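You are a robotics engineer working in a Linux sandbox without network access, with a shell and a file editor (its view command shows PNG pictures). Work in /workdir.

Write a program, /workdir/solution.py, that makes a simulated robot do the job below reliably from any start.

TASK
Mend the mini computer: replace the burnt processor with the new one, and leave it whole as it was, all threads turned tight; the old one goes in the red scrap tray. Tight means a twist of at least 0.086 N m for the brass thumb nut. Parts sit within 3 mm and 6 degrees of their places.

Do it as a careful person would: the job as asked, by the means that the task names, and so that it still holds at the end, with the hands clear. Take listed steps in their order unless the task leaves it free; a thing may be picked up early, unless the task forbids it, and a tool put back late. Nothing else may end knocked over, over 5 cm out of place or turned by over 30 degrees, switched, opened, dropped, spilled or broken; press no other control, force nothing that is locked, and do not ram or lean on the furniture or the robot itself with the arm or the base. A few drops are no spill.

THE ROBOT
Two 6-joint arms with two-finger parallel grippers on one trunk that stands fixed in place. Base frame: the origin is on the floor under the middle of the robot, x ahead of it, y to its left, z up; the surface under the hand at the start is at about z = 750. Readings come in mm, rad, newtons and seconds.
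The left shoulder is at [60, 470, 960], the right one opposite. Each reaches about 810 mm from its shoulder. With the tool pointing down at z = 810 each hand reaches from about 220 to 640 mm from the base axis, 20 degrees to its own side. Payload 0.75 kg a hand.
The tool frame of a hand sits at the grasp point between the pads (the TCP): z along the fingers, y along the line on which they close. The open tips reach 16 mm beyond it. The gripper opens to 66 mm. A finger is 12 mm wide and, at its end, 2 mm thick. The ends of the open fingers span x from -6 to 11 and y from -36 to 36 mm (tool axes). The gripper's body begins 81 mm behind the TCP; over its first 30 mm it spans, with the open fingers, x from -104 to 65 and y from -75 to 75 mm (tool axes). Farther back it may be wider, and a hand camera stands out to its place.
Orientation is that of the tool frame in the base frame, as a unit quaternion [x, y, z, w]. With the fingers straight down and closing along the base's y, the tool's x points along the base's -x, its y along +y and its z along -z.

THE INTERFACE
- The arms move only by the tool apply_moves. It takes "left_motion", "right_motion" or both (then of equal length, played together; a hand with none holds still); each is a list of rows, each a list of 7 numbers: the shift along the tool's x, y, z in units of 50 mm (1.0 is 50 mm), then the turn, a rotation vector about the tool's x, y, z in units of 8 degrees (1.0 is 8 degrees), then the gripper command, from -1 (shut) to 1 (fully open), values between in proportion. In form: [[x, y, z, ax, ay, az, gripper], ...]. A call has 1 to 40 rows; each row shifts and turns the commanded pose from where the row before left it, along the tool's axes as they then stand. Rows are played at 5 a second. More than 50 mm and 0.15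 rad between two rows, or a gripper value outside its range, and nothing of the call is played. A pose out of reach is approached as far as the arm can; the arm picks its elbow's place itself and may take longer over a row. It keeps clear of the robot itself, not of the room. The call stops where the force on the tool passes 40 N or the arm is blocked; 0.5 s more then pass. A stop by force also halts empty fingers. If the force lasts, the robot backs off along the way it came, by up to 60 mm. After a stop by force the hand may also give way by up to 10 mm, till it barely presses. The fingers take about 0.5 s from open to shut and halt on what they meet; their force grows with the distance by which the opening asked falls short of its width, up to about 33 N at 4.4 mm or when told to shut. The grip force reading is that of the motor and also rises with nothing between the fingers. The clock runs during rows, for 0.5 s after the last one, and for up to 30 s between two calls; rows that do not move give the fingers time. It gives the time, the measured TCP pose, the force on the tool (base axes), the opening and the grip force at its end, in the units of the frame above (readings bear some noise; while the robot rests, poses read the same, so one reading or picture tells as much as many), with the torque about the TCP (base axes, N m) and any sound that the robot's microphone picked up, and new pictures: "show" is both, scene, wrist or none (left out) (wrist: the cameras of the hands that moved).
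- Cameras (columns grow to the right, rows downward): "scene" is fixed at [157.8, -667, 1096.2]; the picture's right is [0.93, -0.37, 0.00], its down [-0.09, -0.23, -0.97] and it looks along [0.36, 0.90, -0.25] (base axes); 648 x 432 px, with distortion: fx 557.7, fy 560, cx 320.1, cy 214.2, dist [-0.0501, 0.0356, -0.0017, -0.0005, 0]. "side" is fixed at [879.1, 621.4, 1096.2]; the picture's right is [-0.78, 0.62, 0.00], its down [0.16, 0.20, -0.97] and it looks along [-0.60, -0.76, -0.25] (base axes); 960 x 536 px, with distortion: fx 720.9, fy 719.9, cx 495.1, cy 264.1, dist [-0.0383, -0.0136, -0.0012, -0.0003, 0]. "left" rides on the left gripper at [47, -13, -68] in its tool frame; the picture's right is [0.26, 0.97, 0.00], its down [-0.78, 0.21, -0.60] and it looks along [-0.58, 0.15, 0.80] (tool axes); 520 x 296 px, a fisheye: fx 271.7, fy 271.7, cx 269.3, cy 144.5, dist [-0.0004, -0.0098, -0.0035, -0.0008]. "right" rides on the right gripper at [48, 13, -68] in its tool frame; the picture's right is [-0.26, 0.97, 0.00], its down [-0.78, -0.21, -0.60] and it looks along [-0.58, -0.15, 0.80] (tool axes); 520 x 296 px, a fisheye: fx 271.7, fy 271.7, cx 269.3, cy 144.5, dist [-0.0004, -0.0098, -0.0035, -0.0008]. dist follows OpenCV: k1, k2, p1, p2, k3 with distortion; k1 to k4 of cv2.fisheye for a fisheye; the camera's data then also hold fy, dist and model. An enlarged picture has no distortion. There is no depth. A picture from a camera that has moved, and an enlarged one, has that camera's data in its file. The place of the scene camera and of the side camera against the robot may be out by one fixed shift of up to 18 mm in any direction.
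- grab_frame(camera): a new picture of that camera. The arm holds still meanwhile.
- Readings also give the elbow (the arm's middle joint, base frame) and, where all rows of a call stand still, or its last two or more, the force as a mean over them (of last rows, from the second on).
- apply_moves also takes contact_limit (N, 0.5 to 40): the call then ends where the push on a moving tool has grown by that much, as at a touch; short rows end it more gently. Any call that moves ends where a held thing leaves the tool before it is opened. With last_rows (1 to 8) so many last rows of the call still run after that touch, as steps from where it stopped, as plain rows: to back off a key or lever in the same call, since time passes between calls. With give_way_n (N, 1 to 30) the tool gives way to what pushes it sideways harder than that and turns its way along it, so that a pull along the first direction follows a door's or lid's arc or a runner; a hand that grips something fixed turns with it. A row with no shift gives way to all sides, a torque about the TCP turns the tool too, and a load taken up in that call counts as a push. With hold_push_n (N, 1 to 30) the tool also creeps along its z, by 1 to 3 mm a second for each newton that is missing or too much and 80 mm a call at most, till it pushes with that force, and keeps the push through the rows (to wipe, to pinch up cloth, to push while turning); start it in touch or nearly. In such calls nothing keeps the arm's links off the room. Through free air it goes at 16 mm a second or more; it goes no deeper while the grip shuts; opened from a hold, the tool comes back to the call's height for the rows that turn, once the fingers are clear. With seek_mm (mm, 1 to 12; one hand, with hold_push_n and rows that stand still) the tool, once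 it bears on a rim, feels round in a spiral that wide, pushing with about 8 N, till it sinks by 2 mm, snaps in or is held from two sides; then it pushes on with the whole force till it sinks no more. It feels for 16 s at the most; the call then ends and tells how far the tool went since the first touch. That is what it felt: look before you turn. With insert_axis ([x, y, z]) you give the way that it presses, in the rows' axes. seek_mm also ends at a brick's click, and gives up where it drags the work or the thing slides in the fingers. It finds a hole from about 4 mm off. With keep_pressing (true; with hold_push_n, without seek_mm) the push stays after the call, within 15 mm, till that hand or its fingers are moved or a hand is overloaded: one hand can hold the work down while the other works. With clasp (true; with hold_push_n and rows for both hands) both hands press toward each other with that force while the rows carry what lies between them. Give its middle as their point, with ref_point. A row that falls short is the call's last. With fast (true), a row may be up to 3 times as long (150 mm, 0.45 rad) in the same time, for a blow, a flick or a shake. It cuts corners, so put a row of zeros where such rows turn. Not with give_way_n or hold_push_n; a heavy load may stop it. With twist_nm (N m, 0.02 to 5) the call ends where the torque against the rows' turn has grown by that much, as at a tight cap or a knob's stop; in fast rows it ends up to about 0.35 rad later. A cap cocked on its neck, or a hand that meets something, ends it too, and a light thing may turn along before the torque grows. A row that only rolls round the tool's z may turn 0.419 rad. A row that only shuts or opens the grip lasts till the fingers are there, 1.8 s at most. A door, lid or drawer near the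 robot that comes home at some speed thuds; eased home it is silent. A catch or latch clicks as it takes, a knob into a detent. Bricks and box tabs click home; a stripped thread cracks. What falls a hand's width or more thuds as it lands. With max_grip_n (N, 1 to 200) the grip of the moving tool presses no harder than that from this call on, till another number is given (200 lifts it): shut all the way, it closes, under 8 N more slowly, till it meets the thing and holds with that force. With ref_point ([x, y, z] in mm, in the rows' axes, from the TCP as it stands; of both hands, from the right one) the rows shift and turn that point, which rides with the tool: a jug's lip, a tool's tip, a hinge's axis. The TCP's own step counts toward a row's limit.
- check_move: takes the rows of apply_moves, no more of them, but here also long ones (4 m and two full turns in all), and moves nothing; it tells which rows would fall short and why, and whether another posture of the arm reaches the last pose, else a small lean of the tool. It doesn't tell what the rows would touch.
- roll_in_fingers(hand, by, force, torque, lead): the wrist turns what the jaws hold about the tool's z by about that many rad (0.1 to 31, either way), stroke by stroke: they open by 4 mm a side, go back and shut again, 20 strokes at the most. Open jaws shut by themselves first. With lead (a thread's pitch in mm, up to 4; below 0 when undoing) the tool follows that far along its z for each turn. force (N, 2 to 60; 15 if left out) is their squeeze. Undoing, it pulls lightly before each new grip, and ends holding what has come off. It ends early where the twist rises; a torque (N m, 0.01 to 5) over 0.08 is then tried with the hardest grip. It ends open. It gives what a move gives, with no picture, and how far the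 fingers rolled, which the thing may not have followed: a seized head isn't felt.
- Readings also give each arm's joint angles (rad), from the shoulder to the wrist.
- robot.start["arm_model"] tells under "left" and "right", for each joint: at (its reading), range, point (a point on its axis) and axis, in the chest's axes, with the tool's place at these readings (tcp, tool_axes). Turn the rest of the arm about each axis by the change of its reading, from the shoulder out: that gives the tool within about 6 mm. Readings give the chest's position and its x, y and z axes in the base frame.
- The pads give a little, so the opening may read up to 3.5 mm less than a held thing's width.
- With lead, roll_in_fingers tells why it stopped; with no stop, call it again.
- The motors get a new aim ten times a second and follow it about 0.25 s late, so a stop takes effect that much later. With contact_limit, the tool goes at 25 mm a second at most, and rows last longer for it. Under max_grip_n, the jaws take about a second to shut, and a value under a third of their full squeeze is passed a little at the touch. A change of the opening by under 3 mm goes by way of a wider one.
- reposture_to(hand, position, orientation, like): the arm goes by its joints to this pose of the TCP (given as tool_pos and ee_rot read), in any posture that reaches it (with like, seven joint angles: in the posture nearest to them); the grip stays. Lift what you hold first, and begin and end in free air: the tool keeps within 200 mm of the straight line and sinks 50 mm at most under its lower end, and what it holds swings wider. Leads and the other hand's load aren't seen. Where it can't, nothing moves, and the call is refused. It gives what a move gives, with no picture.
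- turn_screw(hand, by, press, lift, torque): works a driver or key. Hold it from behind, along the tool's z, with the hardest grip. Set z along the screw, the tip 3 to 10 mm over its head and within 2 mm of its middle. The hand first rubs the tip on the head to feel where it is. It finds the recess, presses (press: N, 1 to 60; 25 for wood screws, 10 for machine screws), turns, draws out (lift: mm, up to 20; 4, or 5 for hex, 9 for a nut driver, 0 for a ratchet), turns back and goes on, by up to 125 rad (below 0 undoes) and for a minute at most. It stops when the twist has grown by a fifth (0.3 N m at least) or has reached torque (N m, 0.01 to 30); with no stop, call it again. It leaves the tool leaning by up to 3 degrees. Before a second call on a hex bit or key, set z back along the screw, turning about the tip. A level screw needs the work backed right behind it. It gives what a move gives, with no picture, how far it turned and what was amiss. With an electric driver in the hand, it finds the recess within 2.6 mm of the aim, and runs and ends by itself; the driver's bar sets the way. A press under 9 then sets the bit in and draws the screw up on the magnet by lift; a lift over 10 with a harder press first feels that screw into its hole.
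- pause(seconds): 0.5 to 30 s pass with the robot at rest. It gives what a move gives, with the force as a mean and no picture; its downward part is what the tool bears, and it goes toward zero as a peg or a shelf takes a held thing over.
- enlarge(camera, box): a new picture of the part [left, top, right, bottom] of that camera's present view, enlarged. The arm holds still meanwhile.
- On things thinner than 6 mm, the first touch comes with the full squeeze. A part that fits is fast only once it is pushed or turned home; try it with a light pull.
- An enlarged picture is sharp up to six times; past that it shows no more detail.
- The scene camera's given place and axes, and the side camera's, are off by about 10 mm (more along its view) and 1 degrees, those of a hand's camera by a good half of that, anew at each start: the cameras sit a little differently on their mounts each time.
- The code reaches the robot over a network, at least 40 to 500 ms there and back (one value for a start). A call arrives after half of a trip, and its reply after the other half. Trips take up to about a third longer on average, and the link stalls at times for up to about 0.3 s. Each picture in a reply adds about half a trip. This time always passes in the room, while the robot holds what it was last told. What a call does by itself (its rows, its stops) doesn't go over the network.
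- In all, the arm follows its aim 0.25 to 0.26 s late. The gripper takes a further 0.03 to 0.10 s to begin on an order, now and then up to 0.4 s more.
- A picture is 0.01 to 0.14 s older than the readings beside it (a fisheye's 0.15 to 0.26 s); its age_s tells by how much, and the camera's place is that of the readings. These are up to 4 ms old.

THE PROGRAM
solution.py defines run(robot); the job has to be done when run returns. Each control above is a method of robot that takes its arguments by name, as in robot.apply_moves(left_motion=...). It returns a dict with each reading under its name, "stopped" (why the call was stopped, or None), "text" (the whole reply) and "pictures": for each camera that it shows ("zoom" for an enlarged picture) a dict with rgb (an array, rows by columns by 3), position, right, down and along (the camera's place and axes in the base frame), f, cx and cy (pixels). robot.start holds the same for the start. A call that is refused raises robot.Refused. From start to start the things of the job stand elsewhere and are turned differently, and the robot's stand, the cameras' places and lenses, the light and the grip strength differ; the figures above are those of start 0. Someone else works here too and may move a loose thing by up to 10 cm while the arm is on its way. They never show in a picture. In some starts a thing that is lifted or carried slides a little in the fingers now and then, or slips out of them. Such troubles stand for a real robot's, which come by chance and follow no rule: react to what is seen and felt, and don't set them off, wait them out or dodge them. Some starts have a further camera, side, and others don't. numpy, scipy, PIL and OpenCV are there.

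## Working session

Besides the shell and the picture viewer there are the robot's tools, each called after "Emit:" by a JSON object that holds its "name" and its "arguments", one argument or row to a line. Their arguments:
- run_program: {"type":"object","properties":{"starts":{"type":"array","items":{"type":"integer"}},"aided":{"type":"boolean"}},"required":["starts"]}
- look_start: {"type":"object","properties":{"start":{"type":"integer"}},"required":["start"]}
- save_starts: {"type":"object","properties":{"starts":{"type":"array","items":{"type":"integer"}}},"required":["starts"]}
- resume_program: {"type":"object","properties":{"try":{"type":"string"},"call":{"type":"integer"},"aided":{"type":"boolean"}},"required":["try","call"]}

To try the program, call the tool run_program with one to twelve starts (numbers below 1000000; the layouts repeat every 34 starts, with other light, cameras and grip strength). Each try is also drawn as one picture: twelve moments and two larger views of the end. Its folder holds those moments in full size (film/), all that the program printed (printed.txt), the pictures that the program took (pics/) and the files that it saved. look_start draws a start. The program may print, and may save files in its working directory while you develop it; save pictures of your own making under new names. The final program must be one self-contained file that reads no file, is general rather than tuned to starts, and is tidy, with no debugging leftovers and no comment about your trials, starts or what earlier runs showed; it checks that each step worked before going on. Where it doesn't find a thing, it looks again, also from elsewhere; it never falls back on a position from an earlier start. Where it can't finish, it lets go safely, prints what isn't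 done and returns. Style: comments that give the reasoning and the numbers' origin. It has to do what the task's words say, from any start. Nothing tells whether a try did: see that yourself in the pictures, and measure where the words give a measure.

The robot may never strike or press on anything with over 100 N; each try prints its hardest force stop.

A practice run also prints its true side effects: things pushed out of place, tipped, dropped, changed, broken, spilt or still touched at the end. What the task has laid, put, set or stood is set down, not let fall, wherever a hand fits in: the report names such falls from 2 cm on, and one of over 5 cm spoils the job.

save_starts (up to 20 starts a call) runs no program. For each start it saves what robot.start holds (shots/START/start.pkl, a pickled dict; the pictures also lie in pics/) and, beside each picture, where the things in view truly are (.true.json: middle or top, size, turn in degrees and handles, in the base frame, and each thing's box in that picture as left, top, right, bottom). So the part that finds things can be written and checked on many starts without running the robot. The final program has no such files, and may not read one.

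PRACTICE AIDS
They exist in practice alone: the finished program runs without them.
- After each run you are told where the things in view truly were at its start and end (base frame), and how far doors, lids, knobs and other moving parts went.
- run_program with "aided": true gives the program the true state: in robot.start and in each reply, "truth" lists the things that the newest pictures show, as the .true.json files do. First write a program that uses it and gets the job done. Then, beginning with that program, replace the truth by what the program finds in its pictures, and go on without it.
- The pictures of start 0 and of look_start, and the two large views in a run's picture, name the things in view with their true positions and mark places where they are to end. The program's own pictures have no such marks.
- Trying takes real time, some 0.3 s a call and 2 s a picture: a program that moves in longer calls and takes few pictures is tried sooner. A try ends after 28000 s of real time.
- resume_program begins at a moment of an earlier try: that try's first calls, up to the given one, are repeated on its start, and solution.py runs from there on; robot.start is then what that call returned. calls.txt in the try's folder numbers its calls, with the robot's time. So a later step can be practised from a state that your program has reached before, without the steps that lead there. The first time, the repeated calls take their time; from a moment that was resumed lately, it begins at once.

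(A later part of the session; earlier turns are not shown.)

```bash
cd /workdir; cat src/a_geometry.py
```

```text
import contextlib
import copy
import itertools

import cv2
import numpy as np
from scipy import ndimage
from scipy.optimize import least_squares
from scipy.spatial import ConvexHull
from scipy.spatial.transform import Rotation


# ----------------------------------------------------------------------------
# Poses: 4 x 4 matrices, millimetres
# ----------------------------------------------------------------------------

def pose(position=(0, 0, 0), rotation=None):
    T = np.eye(4)
    T[:3, 3] = position
    if rotation is not None:
        T[:3, :3] = rotation
    return T


def turn(rotvec):
    return Rotation.from_rotvec(rotvec).as_matrix()


def turn_of(R):
    return Rotation.from_matrix(R[:3, :3]).as_rotvec()


def flat(x, y, z, yaw=0.0):
    """The pose of a thing that lies level."""
    return pose((x, y, z), turn((0, 0, yaw)))


def inv(T):
    return pose(-T[:3, :3].T @ T[:3, 3], T[:3, :3].T)


def apply(T, points):
    return np.asarray(points, float) @ T[:3, :3].T + T[:3, 3]


def nudge(T, step):
    """T shifted by step[:3] and turned by step[3:], both in its own axes."""
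    return T @ pose(step[:3], turn(step[3:]))


def gap_between(A, B):
    """The step with which nudge() takes A to B."""
    D = inv(A) @ B
    return np.r_[D[:3, 3], turn_of(D)]


def yaw_of(T):
    return float(np.arctan2(T[1, 0] - T[0, 1], T[0, 0] + T[1, 1]))


def place_of(T):
    return (*T[:2, 3], yaw_of(T))


def level(T):
    return flat(*T[:3, 3], yaw_of(T))


def tilt_of(T):
    return float(np.arccos(np.clip(T[2, 2], -1, 1)))


def wrap(angle, period=2 * np.pi):
    return (angle + period / 2) % period - period / 2


def unit(v):
    return v / np.maximum(np.linalg.norm(v, axis=-1, keepdims=True), 1e-9)


DEG = np.pi / 180


# ----------------------------------------------------------------------------
# Pictures
# ----------------------------------------------------------------------------

FAINT_EDGE = 3.0        # slope of tone per pixel; the cameras' grain alone gives about 1

# Ranges of log(red / green), log(blue / green) and log(green / its median), read off the things' pictures.
ANY = (-9, 9)
TINTS = {"wood": ((-0.03, 0.48), (-0.62, -0.13), ANY),
         "green": ((-9, -0.12), (-9, 0.0), ANY),
         "blue": ((-9, -0.12), (0.2, 9), ANY),
         "red": ((0.6, 9), (-0.35, 0.35), ANY),
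         "yellow": ((-0.15, 0.5), (-9, -0.5), ANY),
         "grey": ((-0.1, 0.1), (-0.14, 0.17), ANY),
         "pale": ((-0.1, 0.1), (-0.16, 0.12), (0.25, 9)),
         "dark": ((-0.2, 0.16), (-0.17, 0.3), (-9, -0.2))}


class Picture:
    """A picture with its lens. All points are given in the camera's own axes."""

    def __init__(self, data, cast=np.zeros(2)):
        self.rgb, self.cast = np.ascontiguousarray(data["rgb"]), cast
        self.height, self.width = self.rgb.shape[:2]
        self.f = np.array([data["f"], data.get("fy", data["f"])], float)
        self.centre = np.array([data["cx"], data["cy"]], float)
        self.model, self.dist = data.get("model"), data.get("dist")
        axes = np.array([data["right"], data["down"], data["along"]], float).T
        self.told_pose = pose(data["position"], Rotation.from_matrix(axes).as_matrix())
        self.tone = cv2.GaussianBlur(self.rgb.astype(np.float32), (0, 0), 0.7)
        self.maps = {}

    def project(self, v):
        r, z = np.hypot(v[..., 0], v[..., 1]), v[..., 2]
        k = self.dist
        if self.model == "fisheye":
            angle = np.arctan2(r, z)
            a2 = angle ** 2
            radius = angle * (1 + a2 * (k[0] + a2 * (k[1] + a2 * (k[2] + a2 * k[3]))))
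            xy, seen = v[..., :2] * (radius / np.maximum(r, 1e-9))[..., None], angle < 1.05
        else:
            xy, seen = v[..., :2] / np.maximum(z, 1e-3)[..., None], z > 1
            if k is not None:
                x, y = xy[..., 0], xy[..., 1]
                r2 = x * x + y * y
                s = 1 + r2 * (k[0] + r2 * (k[1] + r2 * k[4]))
                xy = np.stack([x * s + 2 * k[2] * x * y + k[3] * (r2 + 2 * x * x),
                               y * s + 2 * k[3] * x * y + k[2] * (r2 + 2 * y * y)], -1)
                seen &= r2 < 1
        return np.where(seen[..., None], xy * self.f + self.centre, -1e4)

    def rays(self, pixels):
        """Unit rays through pixels: project() undone by iteration."""
        want = (np.asarray(pixels, float) - self.centre) / self.f
        xy = want.copy()
        for _ in range(8):
            if self.model == "fisheye":
                angle = np.linalg.norm(xy, axis=-1, keepdims=True)
                v = np.concatenate([xy * np.sinc(angle / np.pi), np.cos(angle)], -1)
            else:
                v = np.concatenate([xy, np.ones_like(xy[..., :1])], -1)
            got = self.project(v * 100)
            xy += np.where(got > -1e4, want - (got - self.centre) / self.f, 0)
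        return unit(v)

    def holds(self, pixels, margin=2):
        return np.all((pixels >= margin) & (pixels <= np.array([self.width, self.height]) - 1 - margin), -1)

    def cells(self, points):
        """The rows and columns that points fall on, and which of them are in the picture."""
        pixels = self.project(points.astype(np.float32))
        seen = self.holds(pixels, 0)
        columns, rows = np.moveaxis(np.where(seen[..., None], pixels + 0.5, 0).astype(int), -1, 0)
        return rows, columns, seen

    def sample(self, pixels, image=None):
        """Values at a two-dimensional array of pixel places."""
        pixels = pixels.astype(np.float32)
        return cv2.remap(self.tone if image is None else image, pixels[..., 0], pixels[..., 1],
                         cv2.INTER_LINEAR, borderMode=cv2.BORDER_REPLICATE)

    def shades(self):
        """The three logarithms that TINTS speaks of, without the camera's colour cast."""
        red, green, blue = np.moveaxis(np.log(self.tone + 6), -1, 0)
        return red - green - self.cast[0], blue - green - self.cast[1], green - np.median(green)

    def tint(self, name):
        """How well each pixel has that colour, from 0 to 1."""
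        inside = [np.minimum(shade - low, high - shade) for shade, (low, high) in zip(self.shades(), TINTS[name])]
        return np.clip(0.5 + np.min(inside, 0) / 0.08, 0, 1).astype(np.float32)

    def edge_maps(self, blur):
        """For eight directions of the normal: how much each pixel stands out as being near such an edge."""
        blur = round(blur * 2) / 2
        if blur not in self.maps:
            self.maps = dict(list(self.maps.items())[-2:])      # they are large, so only the last few are kept
            tone = cv2.GaussianBlur(16 * np.sqrt(self.tone + 4), (0, 0), max(0.5, blur / 5))
            gx, gy = (cv2.Sobel(tone, cv2.CV_32F, *d, scale=1 / 8) for d in ((1, 0), (0, 1)))
            xx, xy, yy = (cv2.GaussianBlur((a * b).sum(-1), (0, 0), 1.5) for a, b in ((gx, gx), (gx, gy), (gy, gy)))
            maps = []
            for a in np.arange(8) * np.pi / 4:
                energy = np.maximum((xx - yy) * np.cos(a) + 2 * xy * np.sin(a) - 0.6 * (xx + yy), 0).astype(np.float32)
                strong = cv2.GaussianBlur(energy / (energy + 1.6 * FAINT_EDGE ** 2), (0, 0), blur)
                maps.append(strong - cv2.GaussianBlur(strong, (0, 0), 3 * blur + 3))
            self.maps[blur] = np.array(maps)
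        return self.maps[blur]


# ----------------------------------------------------------------------------
# Shapes: convex solids that hide things, and edges to look for
# ----------------------------------------------------------------------------

class Shape:
    """Edges come in strokes. A stroke has a tag, and a sense: 1 if it is lighter on its left (the inside of an
    outline, seen from above), -1 if darker, 0 if that depends on the light. Spots are points of known colour."""

    def __init__(self, spacing=1.5):
        self.spacing = spacing
        self.solids, self.rods, self.spots = [], [], []
        self.points, self.tangents, self.strokes = np.zeros((0, 3)), np.zeros((0, 3)), np.zeros(0, int)
        self.tags, self.senses = [], []
        self.underside = None       # the colour that all spots have from below, if that is another

    def _stroke(self, points, tangents, tag, sense):
        self.points = np.vstack([self.points, points])
        self.tangents = np.vstack([self.tangents, unit(tangents)])
        self.strokes = np.r_[self.strokes, np.full(len(points), len(self.tags))]
        self.tags.append(tag)
        self.senses.append(sense)

    def line(self, a, b, tag, sense=0):
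        a, b = np.array(a, float), np.array(b, float)
        n = max(1, round(np.linalg.norm(b - a) / self.spacing))
        self._stroke(a + np.outer((np.arange(n) + 0.5) / n, b - a), np.tile(b - a, (n, 1)), tag, sense)

    def outline(self, corners, z, tag, sense=0):
        for a, b in zip(corners, np.roll(corners, -1, 0)):
            self.line((*a, z), (*b, z), tag, sense)

    def circle(self, x, y, z, radius, tag, sense=0):
        a = np.linspace(0, 2 * np.pi, max(12, round(2 * np.pi * radius / self.spacing)), endpoint=False)
        c, s = np.cos(a), np.sin(a)
        self._stroke(np.c_[x + radius * c, y + radius * s, z + 0 * a], np.c_[-s, c, 0 * a], tag, sense)

    def paint(self, places, z, tint):
        self.spots.append((tint, np.c_[np.reshape(places, (-1, 2)), np.full(np.size(places) // 2, z)]))

    def solid(self, vertices):
        vertices = np.asarray(vertices, float)
        planes = np.unique(ConvexHull(vertices).equations.round(4), axis=0)
        middle = vertices.mean(0)
        self.solids.append((planes, middle, np.linalg.norm(vertices - middle, axis=1).max()))

    def prism(self, corners, z0, z1, top=None, foot=None, sense=0):
        """An upright prism; top and foot are the tags of those of its edges that are looked for."""
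        self.solid([(*c, z) for c in corners for z in (z0, z1)])
        if top:
            self.outline(corners, z1, top, sense)
        if foot:
            self.outline(corners, z0, foot)

    def rod(self, x, y, radius, z0, z1, top=None, foot=None, sides=None, sense=0):
        """An upright cylinder. Where its sides' outline lies depends on the view."""
        self.prism(polygon(x, y, radius, 12), z0, z1)
        if top:
            self.circle(x, y, z1, radius, top, sense)
        if foot:
            self.circle(x, y, z0, radius, foot)
        if sides:
            self.rods.append((x, y, radius, z0, z1, len(self.tags)))
            self.tags += [sides, sides]
            self.senses += [0, 0]

    def add(self, other, T, tags):
        """Takes in another shape that stands at T, with those of its edges that bear one of the tags."""
        for planes, middle, radius in other.solids:
            normals = planes[:, :3] @ T[:3, :3].T
            self.solids.append((np.c_[normals, planes[:, 3] - normals @ T[:3, 3]], apply(T, middle), radius))
        for stroke, (tag, sense) in enumerate(zip(other.tags, other.senses)):
            mine = other.strokes == stroke
            if tag in tags and mine.any():
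                self._stroke(apply(T, other.points[mine]), other.tangents[mine] @ T[:3, :3].T, tag, sense)
        self.spots += [(tint, apply(T, points)) for tint, points in other.spots]

    def top_spots(self):
        """The spots that show from above."""
        shown = [(tint, points[~self.hides(np.array([0, 0, 2000.0]), points)]) for tint, points in self.spots]
        return [(tint, points) for tint, points in shown if len(points)]

    def edges(self, eye):
        """Points, tangents and stroke numbers of all edges, seen from the point eye."""
        points, tangents, strokes = [self.points], [self.tangents], [self.strokes]
        for x, y, radius, z0, z1, stroke in self.rods:
            n = max(1, round((z1 - z0) / self.spacing))
            dx, dy = eye[0] - x, eye[1] - y
            if np.hypot(dx, dy) < 1.5 * radius:
                continue
            for k, side in enumerate((-1, 1)):
                a = np.arctan2(dy, dx) + side * np.arccos(radius / np.hypot(dx, dy))
                points.append(np.c_[np.full(n, x + radius * np.cos(a)), np.full(n, y + radius * np.sin(a)),
                                    z0 + (z1 - z0) * (np.arange(n) + 0.5) / n])
                tangents.append(np.tile([0.0, 0, 1], (n, 1)))
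                strokes.append(np.full(n, stroke + k))
        return np.vstack(points), np.vstack(tangents), np.concatenate(strokes)

    def distance(self, points, most=6.0):
        """About how far each point is outside the solids (below 0: inside), up to most."""
        distance = np.full(points.shape[:-1], most)
        for planes, middle, radius in self.solids:
            near = np.linalg.norm(points - middle, axis=-1) < radius + most
            distance[near] = np.minimum(distance[near], (points[near] @ planes[:, :3].T + planes[:, 3]).max(-1))
        return distance

    def hides(self, eye, points, swell=-0.05):
        """Which points lie behind one of the solids, each made larger by swell."""
        hidden = np.zeros(len(points), bool)
        way = points - eye
        length = np.linalg.norm(way, axis=1)
        for planes, middle, radius in self.solids:
            along = way @ (middle - eye) / length
            near = ~hidden & (np.sum((middle - eye) ** 2) - along ** 2 < (radius + abs(swell)) ** 2)
            if not near.any():
                continue
            rate = way[near] @ planes[:, :3].T
            room = swell - planes[:, 3] - planes[:, :3] @ eye
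            rate[np.abs(rate) < 1e-9] = 1e-9
            t = room / rate
            enter = np.where(rate < 0, t, 0).max(1)
            hidden[near] = enter < np.where(rate >= 0, t, 1).min(1).clip(max=1)
        return hidden


def rectangle(x, y, length, width):
    return np.array([(x + a * length / 2, y + b * width / 2) for a, b in CORNERS])


def patch(x, y, length, width, pitch):
    """Points spread over a rectangle, its edges included."""
    xs, ys = (np.linspace(c - size / 2, c + size / 2, 1 + int(np.ceil(size / pitch))) for c, size in ((x, length), (y, width)))
    return np.array([(a, b) for a in xs for b in ys])


def border(length, width, pitch):
    """Points along the edge of a rectangle round the origin."""
    points = patch(0, 0, length, width, pitch)
    return points[np.any(np.abs(points) > np.array([length, width]) / 2 - 1e-6, 1)]


def polygon(x, y, radius, n, start=0.0):
    a = start + np.arange(n) * 2 * np.pi / n
    return np.c_[x + radius * np.cos(a), y + radius * np.sin(a)]


CORNERS = ((-1, -1), (1, -1), (1, 1), (-1, 1))
```

```bash
cd /workdir; cat src/b_fit.py
```

```text
# ----------------------------------------------------------------------------
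# Fitting a shape's edges to pictures
# ----------------------------------------------------------------------------

def twist_matrix(T):
    """Takes a small step in the axes of T to the same step in the axes that T is given in."""
    R, p = T[:3, :3], T[:3, 3]
    return np.block([[R, np.cross(p, R.T).T], [np.zeros((3, 3)), R]])


def spread(shift, angle, frame=None):
    """The covariance of a step from its standard deviations (mm, degrees) in the axes of frame."""
    C = np.diag(np.r_[np.broadcast_to(shift, 3), np.broadcast_to(angle, 3) * DEG] ** 2)
    if frame is not None:
        C = twist_matrix(frame) @ C @ twist_matrix(frame).T
    return C


class View:
    """A picture, the camera's pose in some frame, and what may hide edges: (shape, pose, swell) in that frame."""

    def __init__(self, picture, camera, hiders=()):
        self.picture, self.camera, self.hiders = picture, camera, list(hiders)
        self.explained = None       # a mask of the pixels whose edges belong to other things

    def without_known_edges(self):
        """The view in which the hiders' own edges can't be taken for those of something else."""
        view = View(self.picture, self.camera, self.hiders)
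        view.explained = np.zeros((self.picture.height, self.picture.width), np.uint8)
        for hider in self.hiders:
            others = View(self.picture, self.camera, [other for other in self.hiders if other is not hider])
            _, _, pixels, normals, _, scale = others.edges(*hider[:2])
            along = normals[:, ::-1] * (1, -1) * scale[:, None]
            cv2.polylines(view.explained, np.int32(np.stack([pixels - along, pixels + along], 1) + 0.5), False, 1, 3)
        return view

    def edges(self, shape, T, tags=None):
        """The edge points in sight: strokes, points, pixels, normals and the pixels' rates with a step of T."""
        picture, eye = self.picture, self.camera[:3, 3]
        to_camera = inv(self.camera) @ T
        points, tangents, strokes = shape.edges(apply(inv(T), eye))
        pixels = picture.project(apply(to_camera, points))
        keep = picture.holds(pixels, 4)
        if self.explained is not None:
            keep[keep] = self.explained[tuple(np.int32(pixels[keep, ::-1] + 0.5).T)] == 0
        if tags is not None:
            keep &= np.array([tag in tags for tag in shape.tags])[strokes]
        for other, where, swell in [(shape, T, -0.05)] + self.hiders:
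            keep[keep] = ~other.hides(apply(inv(where), eye), apply(inv(where) @ T, points[keep]), swell)
        points, tangents, strokes, pixels = points[keep], tangents[keep], strokes[keep], pixels[keep]
        rate = np.stack([picture.project(apply(to_camera, points + 0.01 * axis)) - pixels
                         for axis in np.eye(3)], -1) * 100
        along = np.einsum("nij,nj->ni", rate, tangents)
        scale = np.linalg.norm(rate, axis=(1, 2)) / np.sqrt(2)
        rate = np.concatenate([rate, np.cross(points[:, None], rate)], -1)
        normals = unit(along)[:, ::-1] * (-1, 1)
        keep = np.linalg.norm(along, axis=1) > 0.2 * scale     # an edge seen end on shows no line
        return strokes[keep], points[keep], pixels[keep], normals[keep], rate[keep], scale[keep]

    def plan(self, image, x, y, z):
        """The image as it falls on a level grid of points; NaN where these are out of sight."""
        points = np.stack([x, y, np.full_like(x, z)], -1)
        pixels = self.picture.project(apply(inv(self.camera), points))
        seen = self.picture.holds(pixels)
        for other, where, swell in self.hiders:
            seen[seen] = ~other.hides(apply(inv(where), self.camera[:3, 3]), apply(inv(where), points[seen]), swell + 1.5)
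        return np.where(seen, self.picture.sample(pixels, image), np.nan).astype(np.float32)

    def peaks(self, pixels, normals, senses, reach):
        """Across each edge point: the offsets (px) of the steps in tone, and how sure each is (0 to 1)."""
        across = np.arange(-reach - 2, reach + 3, dtype=float)
        line = pixels[:, None] + across[:, None] * normals[:, None]
        along = (normals[:, ::-1] * (1, -1))[:, None]
        tone = sum(self.picture.sample(line + k * along) for k in (-3, -1.5, 0, 1.5, 3)) / 5
        change = (tone[:, 2:] - tone[:, :-2]) / 2
        slope = np.linalg.norm(change, axis=-1) * (change.sum(-1) * senses[:, None] <= 0)
        before, here, after = slope[:, :-2], slope[:, 1:-1], slope[:, 2:]
        peak = (here > before) & (here >= after) & self.picture.holds(line[:, 2:-2])
        offsets = across[2:-2] + np.where(peak, (after - before) / np.maximum(4 * here - 2 * before - 2 * after, 1e-6), 0)
        # Between dark faces a smaller step counts: it is weighed as a step in the tone's square root.
        strength = here ** 2 * 64 / (tone[:, 2:-2].mean(-1) + 4)
        return offsets, peak * strength / (strength + FAINT_EDGE ** 2)


class Fit:
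    """A fitted pose, its covariance (a step in its own axes), and the share of its edges that were found."""

    def __init__(self, T, covariance, found, tags):
        self.T, self.covariance, self.found, self.tags = T, covariance, found, tags
        self.count = len(found)
        self.score = float(found.mean()) if len(found) else 0.0

    def share(self, *tags):
        mine = np.isin(self.tags, tags)
        return float(self.found[mine].mean()) if mine.sum() >= 4 else 0.0


def refine(views, shape, T, prior, covariance, slack, tags=None):
    """Pulls the shape's edges onto the nearest edges in the views, from slack (mm) off at the most.

    Each point is drawn to a weighted mean of the steps in tone across it. The window narrows from
    round to round, so that single strong edges nearby don't catch the fit early.
    """
    information = np.linalg.inv(covariance)
    windows = np.geomspace(max(slack, 0.3) / 1.5, 0.08, 4 + int(2 * np.log2(max(slack, 0.3) / 0.3)))
    for group in np.array_split(windows, max(2, len(windows) // 3)):
        parts = []
        for k, view in enumerate(views):
            strokes, _, pixels, normals, rate, scale = view.edges(shape, T, tags)
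            if len(strokes):
                parts.append((strokes, np.einsum("ni,nij->nj", normals, rate), scale, pixels, normals, view))
        if not parts:
            return Fit(T, covariance, np.zeros(0), np.zeros(0, str))
        strokes, J, scale = (np.concatenate([part[i] for part in parts]) for i in range(3))
        reach = int(min(60, 3 + 2.5 * group[0] * np.median(scale)))
        steps = [view.peaks(pixels, normals, np.array(shape.senses)[own], reach) for own, _, _, pixels, normals, view in parts]
        offsets, sure = (np.concatenate(x) for x in zip(*steps))
        # The points of one edge share its errors of about 0.07 mm, so a long edge doesn't count without end.
        variance = 0.4 ** 2 + np.bincount(strokes)[strokes] * (0.07 * scale) ** 2
        drift, step = gap_between(prior, T), np.zeros(6)
        for window in np.repeat(group, 3):
            width = np.maximum(window * scale, 0.8)[:, None]
            weight = sure * np.exp(-0.5 * ((offsets - (J @ step)[:, None]) / width) ** 2)
            total = weight.sum(1)
            aim = (weight * offsets).sum(1) / np.maximum(total, 1e-9)
            scatter = (weight * (offsets - aim[:, None]) ** 2).sum(1) / np.maximum(total, 1e-9)
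            trust = total / (total + 0.3) / (variance + scatter)
            H = J.T @ (J * trust[:, None]) + information
            step = np.linalg.solve(H, J.T @ (trust * aim) - information @ drift)
        T = nudge(T, step)
    width = np.maximum(0.15 * scale, 0.9)[:, None]
    found = (sure * np.exp(-0.5 * ((offsets - (J @ step)[:, None]) / width) ** 2)).max(1)
    return Fit(T, np.linalg.inv(H), found, np.array(shape.tags)[strokes])


def screw(steps):
    """The poses that a constant screw motion by each step leads to: turns about far axes stay exact."""
    v, w = steps[:, :3], steps[:, 3:]
    angle = np.maximum(np.linalg.norm(w, axis=1, keepdims=True), 1e-4)
    wv = np.cross(w, v)
    return turn(w), v + (1 - np.cos(angle)) / angle ** 2 * wv + (angle - np.sin(angle)) / angle ** 3 * np.cross(w, wv)


def scan(view, shape, T, covariance, tags, budget, keep):
    """The likeliest poses within 3 standard deviations of T, the grid's pitch (mm) and the uncertainty it leaves.

    The poses tried form a grid along those directions of the uncertainty that move the edges most.
    """
    _, points, pixels, normals, rate, scale = view.edges(shape, T, tags)
    if len(points) < 10:
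        return [], 0.0, covariance
    few = slice(None, None, 1 + len(points) // 160)
    points, normals, rate, scale = points[few], normals[few], rate[few], np.median(scale)
    root = np.linalg.cholesky(covariance)
    _, effect, axes = np.linalg.svd(rate.reshape(-1, 6) @ root / np.sqrt(len(points)), full_matrices=False)
    axes = axes @ root.T
    pitch = 3.0
    while np.prod(2 * np.round(3 * effect / pitch) + 1) > budget:
        pitch *= 1.1
    counts = np.round(3 * effect / pitch).astype(int)
    grid = np.stack(np.meshgrid(*[np.arange(-n, n + 1) * pitch / e for n, e in zip(counts, effect)], indexing="ij"), -1)
    inside = np.linalg.norm(grid, axis=-1) < 3.7
    R, p = screw(grid[inside] @ axes)
    sectors = np.round(np.arctan2(normals[:, 1], normals[:, 0]) / (np.pi / 8)).astype(int) % 8
    means = []
    for some in np.array_split(np.arange(len(p)), 1 + len(p) // 1000):
        moved = apply(inv(view.camera) @ T, points @ R[some].transpose(0, 2, 1) + p[some, None])
        v, u, seen = view.picture.cells(moved)
        means.append((view.picture.edge_maps(0.5 * pitch)[sectors, v, u] * seen).mean(1))
    scores, index = np.zeros(inside.shape), np.zeros(inside.shape, int)
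    scores[inside] = np.concatenate(means)
    index[inside] = np.arange(len(p))
    tops = np.argwhere((scores == ndimage.maximum_filter(scores, 3)) & (scores > 0))
    tops = sorted(map(tuple, tops), key=lambda top: -scores[top])[:keep]
    left = axes.T @ np.diag(np.minimum(1, 0.6 * pitch / effect) ** 2) @ axes
    return [T @ pose(p[index[top]], R[index[top]]) for top in tops], pitch / scale, left


def locate(views, shape, T, covariance, tags=None, budget=20000):
    """The best fit of the shape near T, however many edges of other things lie between."""
    view = views[0]
    starts, pitch, left = scan(view, shape, T, covariance, tags, budget, 5)
    fits = [refine(views, shape, start, T, covariance, max(0.6, 1.2 * pitch), tags) for start in [T] + starts]
    if pitch > 1.5:
        # A coarse grid tells roughly where to look: a finer one goes round each of its best places.
        for start in starts:
            nearer, fine, _ = scan(view, shape, start, left, tags, budget // 3, 2)
            fits += [refine(views, shape, near, T, covariance, max(0.6, 1.2 * fine), tags) for near in nearer]
    most = max(1, np.median([fit.count for fit in fits]))
    best = max(fits, key=lambda fit: fit.score * min(1, fit.count / most))
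    return refine(views, shape, best.T, T, covariance, 0.6, tags)


def search(view, spots, base, centre, reach, size, period, least, keep=3):
    """The level poses at the height base, within reach of centre, at which the spots best meet their colours.

    The score is the geometric mean over the colours, so that each of them has to be there.
    """
    pitch = float(np.clip(size / 25, 2, 5))
    steps = np.arange(-reach, reach + pitch, pitch)
    x, y = np.meshgrid(centre[0] + steps, centre[1] + steps, indexing="ij")
    yaws = np.arange(0, period or 1e-9, 10 * DEG)
    scores = np.ones((len(yaws), *x.shape), np.float32)
    for tint, points in spots:
        layer = np.nan_to_num(view.plan(view.picture.tint(tint), x, y, base + points[0, 2]), nan=0.15)
        for k, yaw in enumerate(yaws):
            cells = np.round((points @ turn((0, 0, -yaw)))[:, :2] / pitch).astype(int)
            middle = np.abs(cells).max()
            kernel = np.zeros((2 * middle + 1,) * 2, np.float32)
            np.add.at(kernel, tuple((cells + middle).T), 1 / len(cells))
            scores[k] *= cv2.filter2D(layer, -1, kernel, borderType=cv2.BORDER_CONSTANT) + 0.01
    best, turned, found = scores.max(0) ** (1 / len(spots)), scores.argmax(0), []
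    while len(found) < keep and best.max() > least:
        cell = np.unravel_index(best.argmax(), best.shape)
        found.append((flat(x[cell], y[cell], base, yaws[turned[cell]]), float(best[cell])))
        best[np.hypot(x - x[cell], y - y[cell]) < size / 2] = 0
    return found


class Clues:
    """What one view tells for or against each of very many poses of a shape of that size: its edges and its colours."""

    def __init__(self, view, shape, size):
        picture = view.picture
        self.picture, self.to_camera, self.shape = picture, inv(view.camera), shape
        self.faces = np.prod(size) / size * size.min() / np.prod(size)      # the areas of its box's sides, the largest being 1
        pixels = np.stack(np.meshgrid(np.arange(2.0, picture.width, 5), np.arange(2.0, picture.height, 5)), -1)
        ends = apply(view.camera, 600 * picture.rays(pixels.reshape(-1, 2)))
        hidden = np.any([other.hides(apply(inv(T), view.camera[:3, 3]), apply(inv(T), ends), swell)
                         for other, T, swell in view.hiders], 0)
        self.free = cv2.resize(np.float32(~hidden).reshape(pixels.shape[:2]), (picture.width, picture.height))
        self.tints = [picture.tint(tint) * self.free for tint, _ in shape.spots]
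        self.underside = shape.underside and picture.tint(shape.underside) * self.free
        if size[1] < 20:        # a slim thing is in no patch of its colour that is much wider
            square = np.ones((int(3 * size[1] * picture.f[0] / 250),) * 2, np.uint8)
            self.tints = [np.maximum(tint - cv2.morphologyEx(np.maximum(tint, 1 - self.free), cv2.MORPH_OPEN, square), 0)
                          for tint in self.tints]

    def weigh(self, R, p, blur):
        """For the edges and for each colour: how much of it is found, and how much is in sight. blur is in mm."""
        picture, shape = self.picture, self.shape
        R, p = np.float32(self.to_camera[:3, :3] @ R).transpose(0, 2, 1), np.float32(apply(self.to_camera, p))[:, None]
        blur *= picture.f[0] / 250
        sight = (R @ unit(p).transpose(0, 2, 1))[..., 0]
        area = np.minimum(np.abs(sight) @ self.faces, 1)
        points, tangents = thinned(shape.points, 70) @ R + p, thinned(shape.tangents, 70) @ R
        along = tangents[..., :2] * points[..., 2:] - points[..., :2] * tangents[..., 2:]
        sectors = np.round(np.arctan2(along[..., 0], -along[..., 1]) / (np.pi / 8)).astype(int) % 8
        rows, columns, seen = picture.cells(points)
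        layers = [(picture.edge_maps(max(1, blur))[sectors, rows, columns], seen * self.free[rows, columns])]
        below = shape.underside and cv2.GaussianBlur(self.underside, (0, 0), blur)
        for tint, (_, spots) in zip(self.tints, shape.spots):
            rows, columns, seen = picture.cells(thinned(spots, 20) @ R + p)
            found = cv2.GaussianBlur(tint, (0, 0), blur)[rows, columns]
            if shape.underside:
                found = np.where(sight[:, 2:] > 0, below[rows, columns], found)
            layers.append((found, seen * self.free[rows, columns]))
        return np.array([((found * seen).mean(1), seen.mean(1)) for found, seen in layers]) * area


def thinned(points, most):
    return np.float32(points[::1 + (len(points) - 1) // most])


def ranked(fits, clues):
    """The fits that have about the right colours, the best first: by the edges found beyond chance, and by the colours."""
    poses = np.array([fit.T for fit in fits])
    sums = sum(clue.weigh(poses[:, :3, :3], poses[:, :3, 3], 0.7) for clue in clues)[1:]
    colours = np.mean(sums[:, 0] / (sums[:, 1] + 0.1), 0)
    merits = colours * [np.sum(fit.found - 0.3) for fit in fits]
    return [fits[k] for k in np.argsort(-merits) if colours[k] > 0.4]


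def breed(clues, R, middles, possible):
    """The likeliest poses for a thing that may lie anyhow, grown from random ones (turns R about their middles).

    Each round keeps the best, but only a few from any one spot, and tries small changes to them in sharper pictures.
    """
    shape, random = clues[0].shape, np.random.default_rng(0)
    middle = (shape.points.min(0) + shape.points.max(0)) / 2
    squares = ((shape.points - middle) ** 2).mean(0)
    levers = np.sqrt(squares.sum() - squares)
    for blur in (6, 5, 4, 3, 2.5, 2, 1.5, 1):
        sums = np.concatenate([sum(clue.weigh(R[some], middles[some] - R[some] @ middle, blur) for clue in clues)
                               for some in np.array_split(np.arange(len(R)), 1 + len(R) // 6000)], -1)
        shares = sums[:, 0] / (sums[:, 1] + 2)      # what is seen only once, or edge on, counts for less
        scores = np.exp(np.log(shares[1:] + 0.04).mean(0)) * (shares[0] + 0.12)
        best = np.argsort(-scores)[:3000]
        best = best[possible(middles[best])]
        kinds = np.c_[np.round(middles[best] / (2 * blur)), np.round(2 * R[best, :, 2])]
        best = best[np.sort(np.unique(kinds, axis=0, return_index=True)[1])]
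        spots = np.unique(np.round(middles[best, :2] / 45), axis=0, return_inverse=True)[1].ravel()
        ranks = np.tril(spots[:, None] == spots).sum(1)
        best, ranks = best[ranks <= 30][:360], ranks[ranks <= 30][:360]
        tops = [pose(middles[k] - R[k] @ middle, R[k]) for k in (*best[:4], *best[4:][ranks[4:] == 1][:6])]
        parents = best[(len(best) * random.random(5000) ** 1.5).astype(int)]
        steps = random.normal(size=(5000, 6)) * blur * random.choice([0.4, 1, 2], (5000, 1))
        R, middles = np.r_[R[best], R[parents] @ turn(steps[:, 3:] / levers)], np.r_[middles[best], middles[parents] + steps[:, :3]]
    return tops
```

```bash
cd /workdir; cat src/c_models.py src/d_arm.py
```

```text
# ----------------------------------------------------------------------------
# The shapes of the fingers and of the parts, measured in enlarged pictures (mm)
# ----------------------------------------------------------------------------

TIP = 16.0              # the fingers' ends lie this far beyond the TCP
TIP_X = 2.8             # and their middle this far off the wrist's axis


def fingers(opening):
    """The two fingers, in the tool frame. Each is a hollow wedge that grows wider and thicker toward the hand."""
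    shape = Shape(1.0)
    for side in (-1, 1):
        def corner(back, near, outer):
            x = 5 + 0.195 * back if near else -5 - 0.364 * back
            y = 1.8 + 0.444 * back if outer else -0.07 + 0.103 * back
            return np.array([TIP_X + x, side * (opening / 2 + y), TIP - back])

        shape.solid([corner(back, near, outer) for back in (0, 70) for near in (0, 1) for outer in (0, 1)])
        shape.solid([corner(back, 1, outer) + (x, 0, 0) for back, x in ((40, 0), (50, 9), (75, 12), (75, -9))
                     for outer in (0, 1)])
        shape.line(corner(0, 0, 0), corner(0, 1, 0), "finger")
        shape.line(corner(0, 0, 0), corner(45, 0, 0), "finger")
        shape.line(corner(0, 1, 1), corner(36, 1, 1), "finger")
        apex = np.array([TIP_X - 1.27, corner(17.7, 0, 0)[1] - 0.01 * side, TIP - 17.7])
        for near in (0, 1):
            shape.line(apex, apex + corner(25, near, 0) - corner(0, near, 0), "hollow")
    return shape


# The computer's frame lies on the bench under its middle: x along the case, the blue memory strip toward -y.
CASE = np.array([170.0, 136.0])
RIM, BOARD = 24.0, 16.2
STUD_X, STUD_TOP = 46.0, 65.5
POST, PIN_TOP = (75.0, 22.0), 75.0


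def computer():
    """The case and all that is fixed in it."""
    shape = Shape(2.0)
    shape.outline(rectangle(0, 0, *CASE), RIM, "case", 1)
    shape.outline(rectangle(0, 0, *CASE - 6.5), RIM, "case", -1)
    shape.outline(rectangle(0, 0, *CASE), 2.3, "case")
    shape.prism(rectangle(0, 0, *CASE - 1), 3, BOARD - 0.2)
    shape.prism(rectangle(0, -57.9, 68, 1.8), BOARD, 23, top="fittings", sense=1)
    for side in (-1, 1):
        shape.prism(rectangle(side * 83.45, 0, 3.1, CASE[1]), 3, RIM - 0.05)
        shape.prism(rectangle(0, side * 66.45, CASE[0], 3.1), 3, RIM - 0.05)
        shape.prism(rectangle(side * 30, 55, 40.25, 14.25), BOARD, 22, top="fittings", sense=1)
        for x, y in ((69, 38), (72, -36), (71, -44)):
            shape.rod(side * x, y, 2.92, BOARD, 21.6, top="fittings", sense=1)
        shape.rod(side * STUD_X, 0, 3.4, BOARD, 46)
        shape.rod(side * STUD_X, 0, 1.95, 46, STUD_TOP - 0.7, sides="stud")
    for a, b in CORNERS:
        shape.rod(a * POST[0], b * POST[1], 3.6, BOARD + 2, 68.5, sides="post")
        shape.rod(a * POST[0], b * POST[1], 1.77, 68.5, PIN_TOP - 2)
    shape.paint([patch(0, side * 42, 120, 10, 10) for side in (-1, 1)], BOARD, "green")
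    shape.paint(border(*CASE - 3, 12), RIM, "grey")
    shape.spacing = 1.2
    shape.prism(rectangle(0, 0, 43, 43), BOARD, 20.95, foot="socket")
    for quarter in range(4):
        R = turn((0, 0, quarter * np.pi / 2))
        shape.line(R @ (-10, 21.5, 20.95), R @ (10, 21.5, 20.95), "socket")
        for side in (-1, 1):
            shape.line(R @ (side * 11.3, 21.5, 23.2), R @ (side * 18.7, 21.5, 23.2), "socket")
            shape.solid([R @ (side * x, y, z) for x in (11.1, 19) for y, z in ((19.1, 21), (21.5, 21), (19.1, 22), (21.5, 23.2))])
            shape.solid([R @ (side * x, y, z) for x in (22.5, 28) for y, z in ((28.4, 16), (31.4, 16), (28.4, 28), (31.4, 29.7))])
    return shape


# Each loose part has its frame under its middle, with the axes of the computer when it is in its seat.

def bracket():
    shape = Shape(2.0)
    shape.outline(rectangle(0, 0, 161.8, 56.95), 14, "plate")
    shape.circle(0, 0, 14.3, 26.25, "fan", -1)
    shape.circle(0, 0, 11.6, 8.5, "fan", 1)
    shape.prism(rectangle(0, 0, 54, 54), 0, 10.5)
    for side in (-1, 1):
        shape.prism(rectangle(side * 53.95, 0, 53.9, 56.9), 12, 13.95)
        shape.prism(rectangle(0, side * 27.5, 54, 1.9), 12, 13.95)
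    shape.paint([patch(side * 53, 0, 42, 46, 9) for side in (-1, 1)], 14, "grey")
    shape.paint(polygon(0, 0, 18, 12), 12, "dark")
    shape.paint(patch(0, 0, 6, 6, 3), 11.6, "pale")
    shape.spacing = 0.8
    for a, b in CORNERS:
        shape.circle(a * POST[0], b * POST[1], 14, 2.45, "hole")
    return shape


def nut():
    shape = Shape(0.8)
    shape.rod(0, 0, 8.75, 2.8, 11.6, top="top", foot="knurl", sides="knurl")
    shape.rod(0, 0, 4.6, -0.3, 2.8, foot="hub", sides="hub")
    for z in (-0.3, 11.6):
        shape.circle(0, 0, z, 2.05, "hole")
    for radius, z in ((6.5, 7.2), (3.5, 0.8)):      # inside it, so that they show from all sides
        shape.paint(polygon(0, 0, radius, 12), z, "yellow")
    return shape


def bar():
    shape = Shape(1.5)
    shape.prism(rectangle(0, 0, 107.9, 12), 0.3, 5.5, top="bar", foot="bar")
    shape.paint(patch(0, 0, 100, 5, 5), 5.6, "blue")
    shape.spacing = 0.8
    for side in (-1, 1):
        shape.circle(side * STUD_X, 0, 6, 3.0, "hole")
    return shape


def sink():
    shape = Shape(2.5)
    shape.prism(rectangle(0, 0, 56.1, 56.1), 0, 21.8, foot="block")
    for fin in np.arange(-7, 8) * 3.91:
        for side in (-1, 1):
            shape.line((fin - 0.5, side * 28.05, 21.85), (fin + 0.5, side * 28.05, 21.85), "block")
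            for sense in (-1, 1):
                face = fin + 0.73 * sense
                tag, sense = ("block", 0) if abs(face) > 28 else ("fins", sense * side)
                shape.line((face, side * 8, 21.85), (face, side * 27, 21.85), tag, sense)
    for side in (-1, 1):
        shape.line((-27, side * 7, 21.85), (27, side * 7, 21.85), "block")
    for z in (2, 21.9):
        shape.paint(patch(0, 0, 50, 50, 12.5), z, "grey")
    return shape


MARK = patch(-15.2, -15.2, 2.4, 2.4, 1.2)       # points of a processor's yellow triangle, were it in its first corner


def chip(burnt):
    shape = Shape(1.0)
    shape.prism(rectangle(0, 0, 37.25, 37.25), 0, 1.2, top="substrate")
    shape.outline(rectangle(0, 0, 36.85, 36.85), 0, "underside")        # drawn in, so that it shows only from below
    shape.underside = "green"
    shape.prism(rectangle(0, 0, 29.6, 29.6), 1, 3.95)
    for quarter in range(4):
        R = turn((0, 0, quarter * np.pi / 2))
        shape.line(R @ (-12.5, 15.05, 4), R @ (12.5, 15.05, 4), "lid")
    shape.paint(border(34, 34, 4), 1.3, "green")
    if burnt:       # its lid has turned the colour of wood, round a black blotch
        shape.paint(border(26, 26, 6), 4, "wood")
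        shape.paint(patch(0, 0, 6, 6, 3), 4, "dark")
    else:
        shape.paint(patch(0, 0, 24, 24, 8), 4, "grey")
    return shape


def rounded(shape, length, width, z, radius, tag, sense=0):
    """The straight parts of a rectangle with round corners."""
    corners = rectangle(0, 0, length, width)
    for a, b in zip(corners, np.roll(corners, -1, 0)):
        inset = radius * unit(b - a)
        shape.line((*(a + inset), z), (*(b - inset), z), tag, sense)


REST_HEIGHT = 12.0


def rest():
    """The plate that the new processor waits on, raised on a block that it hides."""
    shape = Shape(1.5)
    shape.prism(rectangle(0, 0, 58, 58), 0, 3.4)
    rounded(shape, 59.5, 59.5, 3.5, 7, "rest", 1)
    shape.paint(border(51, 51, 6), 3.5, "pale")
    return shape


TRAY, TRAY_FLOOR = np.array([100.0, 85.0, 22.0]), 4.0


def tray():
    shape = Shape(2.0)
    rounded(shape, *TRAY - (0.6, 0.6, 1), 10, "rim")
    rounded(shape, *TRAY - (5.6, 5.6, 0.6), 8, "rim", -1)
    rounded(shape, *TRAY[:2], 1.5, 10, "foot")
    shape.prism(rectangle(0, 0, *TRAY[:2] - 5), 0, TRAY_FLOOR)
    for side in (-1, 1):
        shape.prism(rectangle(side * (TRAY[0] / 2 - 1.5), 0, 2, TRAY[1] - 10), 0, TRAY[2] - 1)
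        shape.prism(rectangle(0, side * (TRAY[1] / 2 - 1.5), TRAY[0] - 10, 2), 0, TRAY[2] - 1)
    shape.paint(patch(0, 0, *TRAY[:2] - 10, 8), TRAY[2], "red")
    return shape


# ----------------------------------------------------------------------------
# The arms
# ----------------------------------------------------------------------------

FULL_OPENING = 66.0
MOVING_JOINTS = [0, 1, 3, 4, 5, 6]      # the third of the seven readings belongs to no joint
STRAIGHT_ELBOW = 0.2                    # the elbow's reading with the arm stretched out


class Trouble(Exception):
    """A step didn't work out."""


class Lost(Trouble):
    """A thing has been sought everywhere."""


class TooFar(Trouble):
    """A grip would be free, but the arm doesn't reach it."""

    def __init__(self, message, tool):
        super().__init__(message)
        self.tool = tool


def pointing_down(position, yaw=0.0, pitch=0.0):
    """A tool pose with the fingers down. The camera looks toward the bearing yaw, with pitch more steeply."""
    return pose(position, turn((0, 0, yaw)) @ np.diag([-1.0, 1.0, -1.0]) @ turn((0, pitch, 0)))


def heading(T):
    """The bearing that the camera of a tool at T looks toward."""
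    return float(np.arctan2(-T[0, 1], T[1, 1]))


def between(A, B, share):
    """The pose on the straight way from A to B."""
    return pose(A[:3, 3] + share * (B[:3, 3] - A[:3, 3]), A[:3, :3] @ turn(share * turn_of(inv(A) @ B)))


def raised(T, height):
    return pose((0, 0, height)) @ T


def backed(T, distance):
    """The tool drawn back along its fingers."""
    return T @ pose((0, 0, -distance))


class Chain:
    """The joints of one arm, from robot.start["arm_model"]."""

    def __init__(self, model, chest):
        self.zero = np.array(model["at"])[MOVING_JOINTS]
        self.limits = np.array(model["range"])[MOVING_JOINTS]
        self.points = np.array(model["point"])[MOVING_JOINTS] + chest
        self.axes = unit(np.array(model["axis"])[MOVING_JOINTS])
        self.tool = pose(np.array(model["tcp"]) + chest, turn(turn_of(np.array(model["tool_axes"]).T)))
        self.shoulder = self.points[1]
        self.waist_sense = np.sign(self.axes[0, 2])
        self.roll_sense = np.sign(self.axes[5] @ self.tool[:3, 2])      # 1 if the last joint turns as a screw goes in

    def forward(self, q):
        """The tool's pose, and its rates (shift, turn; base axes) with each joint."""
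        M, axes, points = np.eye(4), [], []
        for axis, point, R in zip(self.axes, self.points, turn(self.axes * (q - self.zero)[:, None])):
            axes.append(M[:3, :3] @ axis)
            points.append(apply(M, point))
            M = M @ pose(point - R @ point, R)
        T = M @ self.tool
        return T, np.vstack([np.cross(axes, T[:3, 3] - np.array(points)).T, np.transpose(axes)])

    def solve(self, T, q):
        """The joint angles near q that give the tool pose T, or None."""
        weight = np.array([1, 1, 1, 200, 200, 200.0])
        q = np.array(q, float)
        for _ in range(60):
            now, J = self.forward(q)
            error = np.r_[T[:3, 3] - now[:3, 3], turn_of(T[:3, :3] @ now[:3, :3].T)] * weight
            if np.linalg.norm(error) < 0.01:
                return q
            J = J * weight[:, None]
            step = np.linalg.solve(J.T @ J + 4 * np.eye(6), J.T @ error)
            q += step * min(1, 0.3 / np.abs(step).max())
            q[2] = max(q[2], STRAIGHT_ELBOW + 0.02)
        return None


class Arm:
    """One arm, moved in true poses: the joints' zero errors and their friction are allowed for here.

    A joint comes to rest short of its aim by sag + band when it went up, by sag - band when it went down.
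    Both are learnt from the readings as the arm moves, and added to the rows.
    """

    def __init__(self, robot, side):
        self.robot, self.side = robot, side
        start = robot.start
        self.chain = Chain(start["arm_model"][side], np.array(start["chest position"]))
        self.offsets = np.zeros(6)
        self.opening = FULL_OPENING
        self.clicks = 0         # how often a catch has been heard to take
        self.take(start)
        self.aim, self.heading = self.q.copy(), np.zeros(6)
        self.lag = np.c_[np.zeros(6), np.array([3, 12, 4, 4, 4, 3]) * 1e-3]
        self.lag_covariance = np.array([np.diag([s, b]) ** 2 for s, b in zip((2, 8, 5, 4, 4, 4), (1, 5, 2, 1, 1, 1))]) * 1e-6
        self.lens = Picture(start["pictures"][side])
        self.eye = inv(self.read_pose) @ self.lens.told_pose        # the camera in the tool frame
        self.cast = np.zeros(2)

    def take(self, reply):
        """Keeps the readings of a reply."""
        side = self.side
        self.reply = reply
        self.read_pose = pose(reply[side + "_tool_pos"], Rotation.from_quat(reply[side + "_ee_rot"]).as_matrix())
        self.q = np.array(reply[side + "_joint angles"])[MOVING_JOINTS]
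        self.gap = reply[side + "_finger_gap"]
        return reply

    @property
    def T(self):
        return self.chain.forward(self.q + self.offsets)[0]

    @property
    def camera(self):
        return self.T @ self.eye

    def bearing(self, point):
        return float(np.arctan2(*(point[:2] - self.chain.shoulder[:2])[::-1]))

    def distance(self, points):
        return np.linalg.norm(np.asarray(points)[..., :2] - self.chain.shoulder[:2], axis=-1)

    def leaning(self, T, lean):
        """T tipped about its origin, its top toward the shoulder."""
        bearing = self.bearing(T[:3, 3])
        return pose(T[:3, 3], turn(lean * np.array([np.sin(bearing), -np.cos(bearing), 0])) @ T[:3, :3])

    def twist(self, T):
        """How far the wrist is rolled from its middle with the tool at T."""
        return wrap(heading(T) - self.bearing(T[:3, 3]))

    def joints_for(self, T, near=None):
        """The readings at which the tool is truly at T, or None where the arm can't get there with room to spare."""
        if near is None:
            waist, roll = self.chain.waist_sense * self.bearing(T[:3, 3]), -self.chain.roll_sense * self.twist(T)
            near = np.array([waist, 0.3, 1.3, 0, 1.3, roll])        # elbow up, hand down
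        q = self.chain.solve(T, near + self.offsets)
        if q is None:
            return None
        q = q - self.offsets
        inside = np.all((q > self.chain.limits[:, 0] + 0.04) & (q < self.chain.limits[:, 1] - 0.04))
        return q if inside and q[2] > STRAIGHT_ELBOW + 0.12 and q[4] > 0.08 else None

    def reaches(self, T, lift, spare=0):
        """Whether the tool gets to T and to lift above it, give or take spare. A straight wrist can't be steered."""
        outward = np.r_[spare * unit(T[:2, 3] - self.chain.shoulder[:2]), 0]
        postures = (self.joints_for(pose(shift) @ T) for shift in (outward + (0, 0, lift), outward, -outward)[:3 if spare else 2])
        return all(q is not None and q[4] > 0.22 and abs(q[3]) < 1.8 for q in postures)

    def line(self, goals, speed):
        """Joint readings, one set a row, along straight lines through the goals; speed in mm a second."""
        poses = [self.T, *goals]
        steps = np.array([gap_between(A, B) for A, B in zip(poses, poses[1:])])
        rows = np.maximum(np.linalg.norm(steps[:, :3], axis=1) / (speed / 5), np.linalg.norm(steps[:, 3:], axis=1) / 0.12)
        ends = np.r_[0, np.cumsum(rows + 1e-6)]
        path = [self.q]
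        for place in np.interp(np.linspace(0, ends[-1], int(ends[-1]) + 2)[1:], ends, np.arange(len(poses))):
            k = min(int(place), len(goals) - 1)
            T = between(poses[k], poses[k + 1], place - k)
            path.append(self.joints_for(T, path[-1]))
            if path[-1] is None:
                raise Trouble(f"the {self.side} arm can't reach {T[:3, 3].round()}")
        return path[1:]

    def follow(self, path, rest=1, touching=False, **options):
        """Plays a path of joint readings. Returns why the arm was stopped, or None."""
        aims, place, heading = [self.aim], self.q.copy(), self.heading.copy()
        moved = np.zeros(6, bool)
        for q in path:
            going = np.abs(q - place) > 0.0007          # half a step of the joints' encoders
            fresh = np.where(going, np.sign(q - place), heading)
            lag = self.lag[:, 0] + self.lag[:, 1] * fresh
            if np.any((fresh != heading)[:3]) and len(path) > 1 and len(aims) == 1:
                aims.append(np.where(fresh != heading, place + lag, aims[-1]))      # take up the slack first
            heading, moved, place = fresh, moved | going, np.where(going, q, place)
            aims.append(np.where(going, q + lag, aims[-1]))
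        before, self.aim, self.heading = self.q, aims[-1], heading
        stopped = self.play([self.chain.forward(aim)[0] for aim in aims], rest, **options)
        if not stopped and not touching:
            self.learn(moved, np.abs(self.q - before))
        return stopped

    def play(self, poses, rest, **options):
        rows = []
        for A, B in zip(poses, poses[1:]):
            step = gap_between(A, B)
            count = int(np.ceil(max(np.linalg.norm(step[:3]) / 48, np.linalg.norm(step[3:]) / 0.145, 1e-6)))
            for k in range(count):
                rows.append(self.row(gap_between(between(A, B, k / count), between(A, B, (k + 1) / count))))
        rows += [self.row()] * rest
        for first in range(0, len(rows), 40):
            stopped = self.run(rows[first:first + 40], **options)
            if stopped:
                return stopped
        return None

    def row(self, step=np.zeros(6)):
        return [float(x) for x in (*step[:3] / 50, *step[3:] / (8 * DEG), 2 * self.opening / FULL_OPENING - 1)]

    def learn(self, moved, travel):
        """A Kalman step for the sag and the band of each joint that moved."""
        for j in range(6):
            P = self.lag_covariance[j]
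            P += np.diag([0.0007 ** 2 + (0.02 * travel[1:3].sum() * (j in (1, 2))) ** 2, (0.003 * travel[j]) ** 2])
            if moved[j]:
                h = np.array([1, self.heading[j]])
                gain = P @ h / (h @ P @ h + 0.002 ** 2)
                self.lag[j] += gain * (self.aim[j] - self.q[j] - h @ self.lag[j])
                P -= np.outer(gain, h @ P)
        self.lag[:, 1] = np.clip(self.lag[:, 1], 0.001, 0.03)

    def lose_aim(self):
        """A stop sets the aim to about where the arm stands; what is left over shows as a new sag."""
        self.aim, self.heading = self.q.copy(), np.zeros(6)
        self.lag_covariance[:, 0, 0] += 0.006 ** 2

    def move(self, *goals, speed=150, **options):
        self.insist(self.follow(self.line(goals, speed), **options))

    def settle(self, goal, beside, above, tries=7, touching=False):
        """Friction leaves the tool a millimetre or two off, differently each time: moves until the readings are near."""
        more = np.zeros(3)
        for _ in range(tries):
            self.move(pose(more) @ goal, speed=50, touching=touching)
            off = self.T[:3, 3] - goal[:3, 3]
            if np.hypot(*off[:2]) < beside and abs(off[2]) < above:
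                return True
            if touching:        # the lags aren't learnt then, so a lasting error is made up for here
                more = np.clip(more - 0.3 * off, -3, 3)
        return False

    def bear_down(self, goal):
        """Lowers the tool past the goal until something holds it up. Returns how far above the goal that is."""
        for depth in (2.5, 5, 8, 11):       # the arm gives 1 to 3 N for each millimetre
            stopped = self.follow(self.line([raised(goal, -depth)], 25), touching=True)
            height = self.T[2, 3] - goal[2, 3]
            if stopped or height > 1.5 - depth and (height < 0.8 or depth > 3):
                break
        return height

    def insist(self, stopped):
        if stopped:
            raise Trouble(f"the {self.side} arm was stopped: {stopped}")

    def run(self, rows, **options):
        reply = self.take(self.robot.apply_moves(**{self.side + "_motion": rows}, **options))
        self.clicks += any("heard" in line and ("snap" in line or "click" in line) for line in reply["text"].splitlines())
        stopped = reply["stopped"] or ("out of reach" if "out of reach" in reply["text"] else None)
        if stopped:
            self.lose_aim()
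        return stopped

    def grip(self, opening):
        self.opening = float(np.clip(opening, 0, FULL_OPENING))
        self.run([self.row()])

    def roll(self, angle, rate=0.41, **options):
        """Turns the last joint alone to this angle (growing as a screw goes in), at most by rate a row."""
        angle -= self.chain.roll_sense * self.aim[5]
        count = int(np.ceil(abs(angle) / rate))
        self.aim[5] += self.chain.roll_sense * angle
        return self.run([self.row(np.r_[0, 0, 0, 0, 0, angle / count]) for _ in range(count)] + [self.row()], **options)

    @property
    def rolled(self):
        return self.chain.roll_sense * self.q[5]
```

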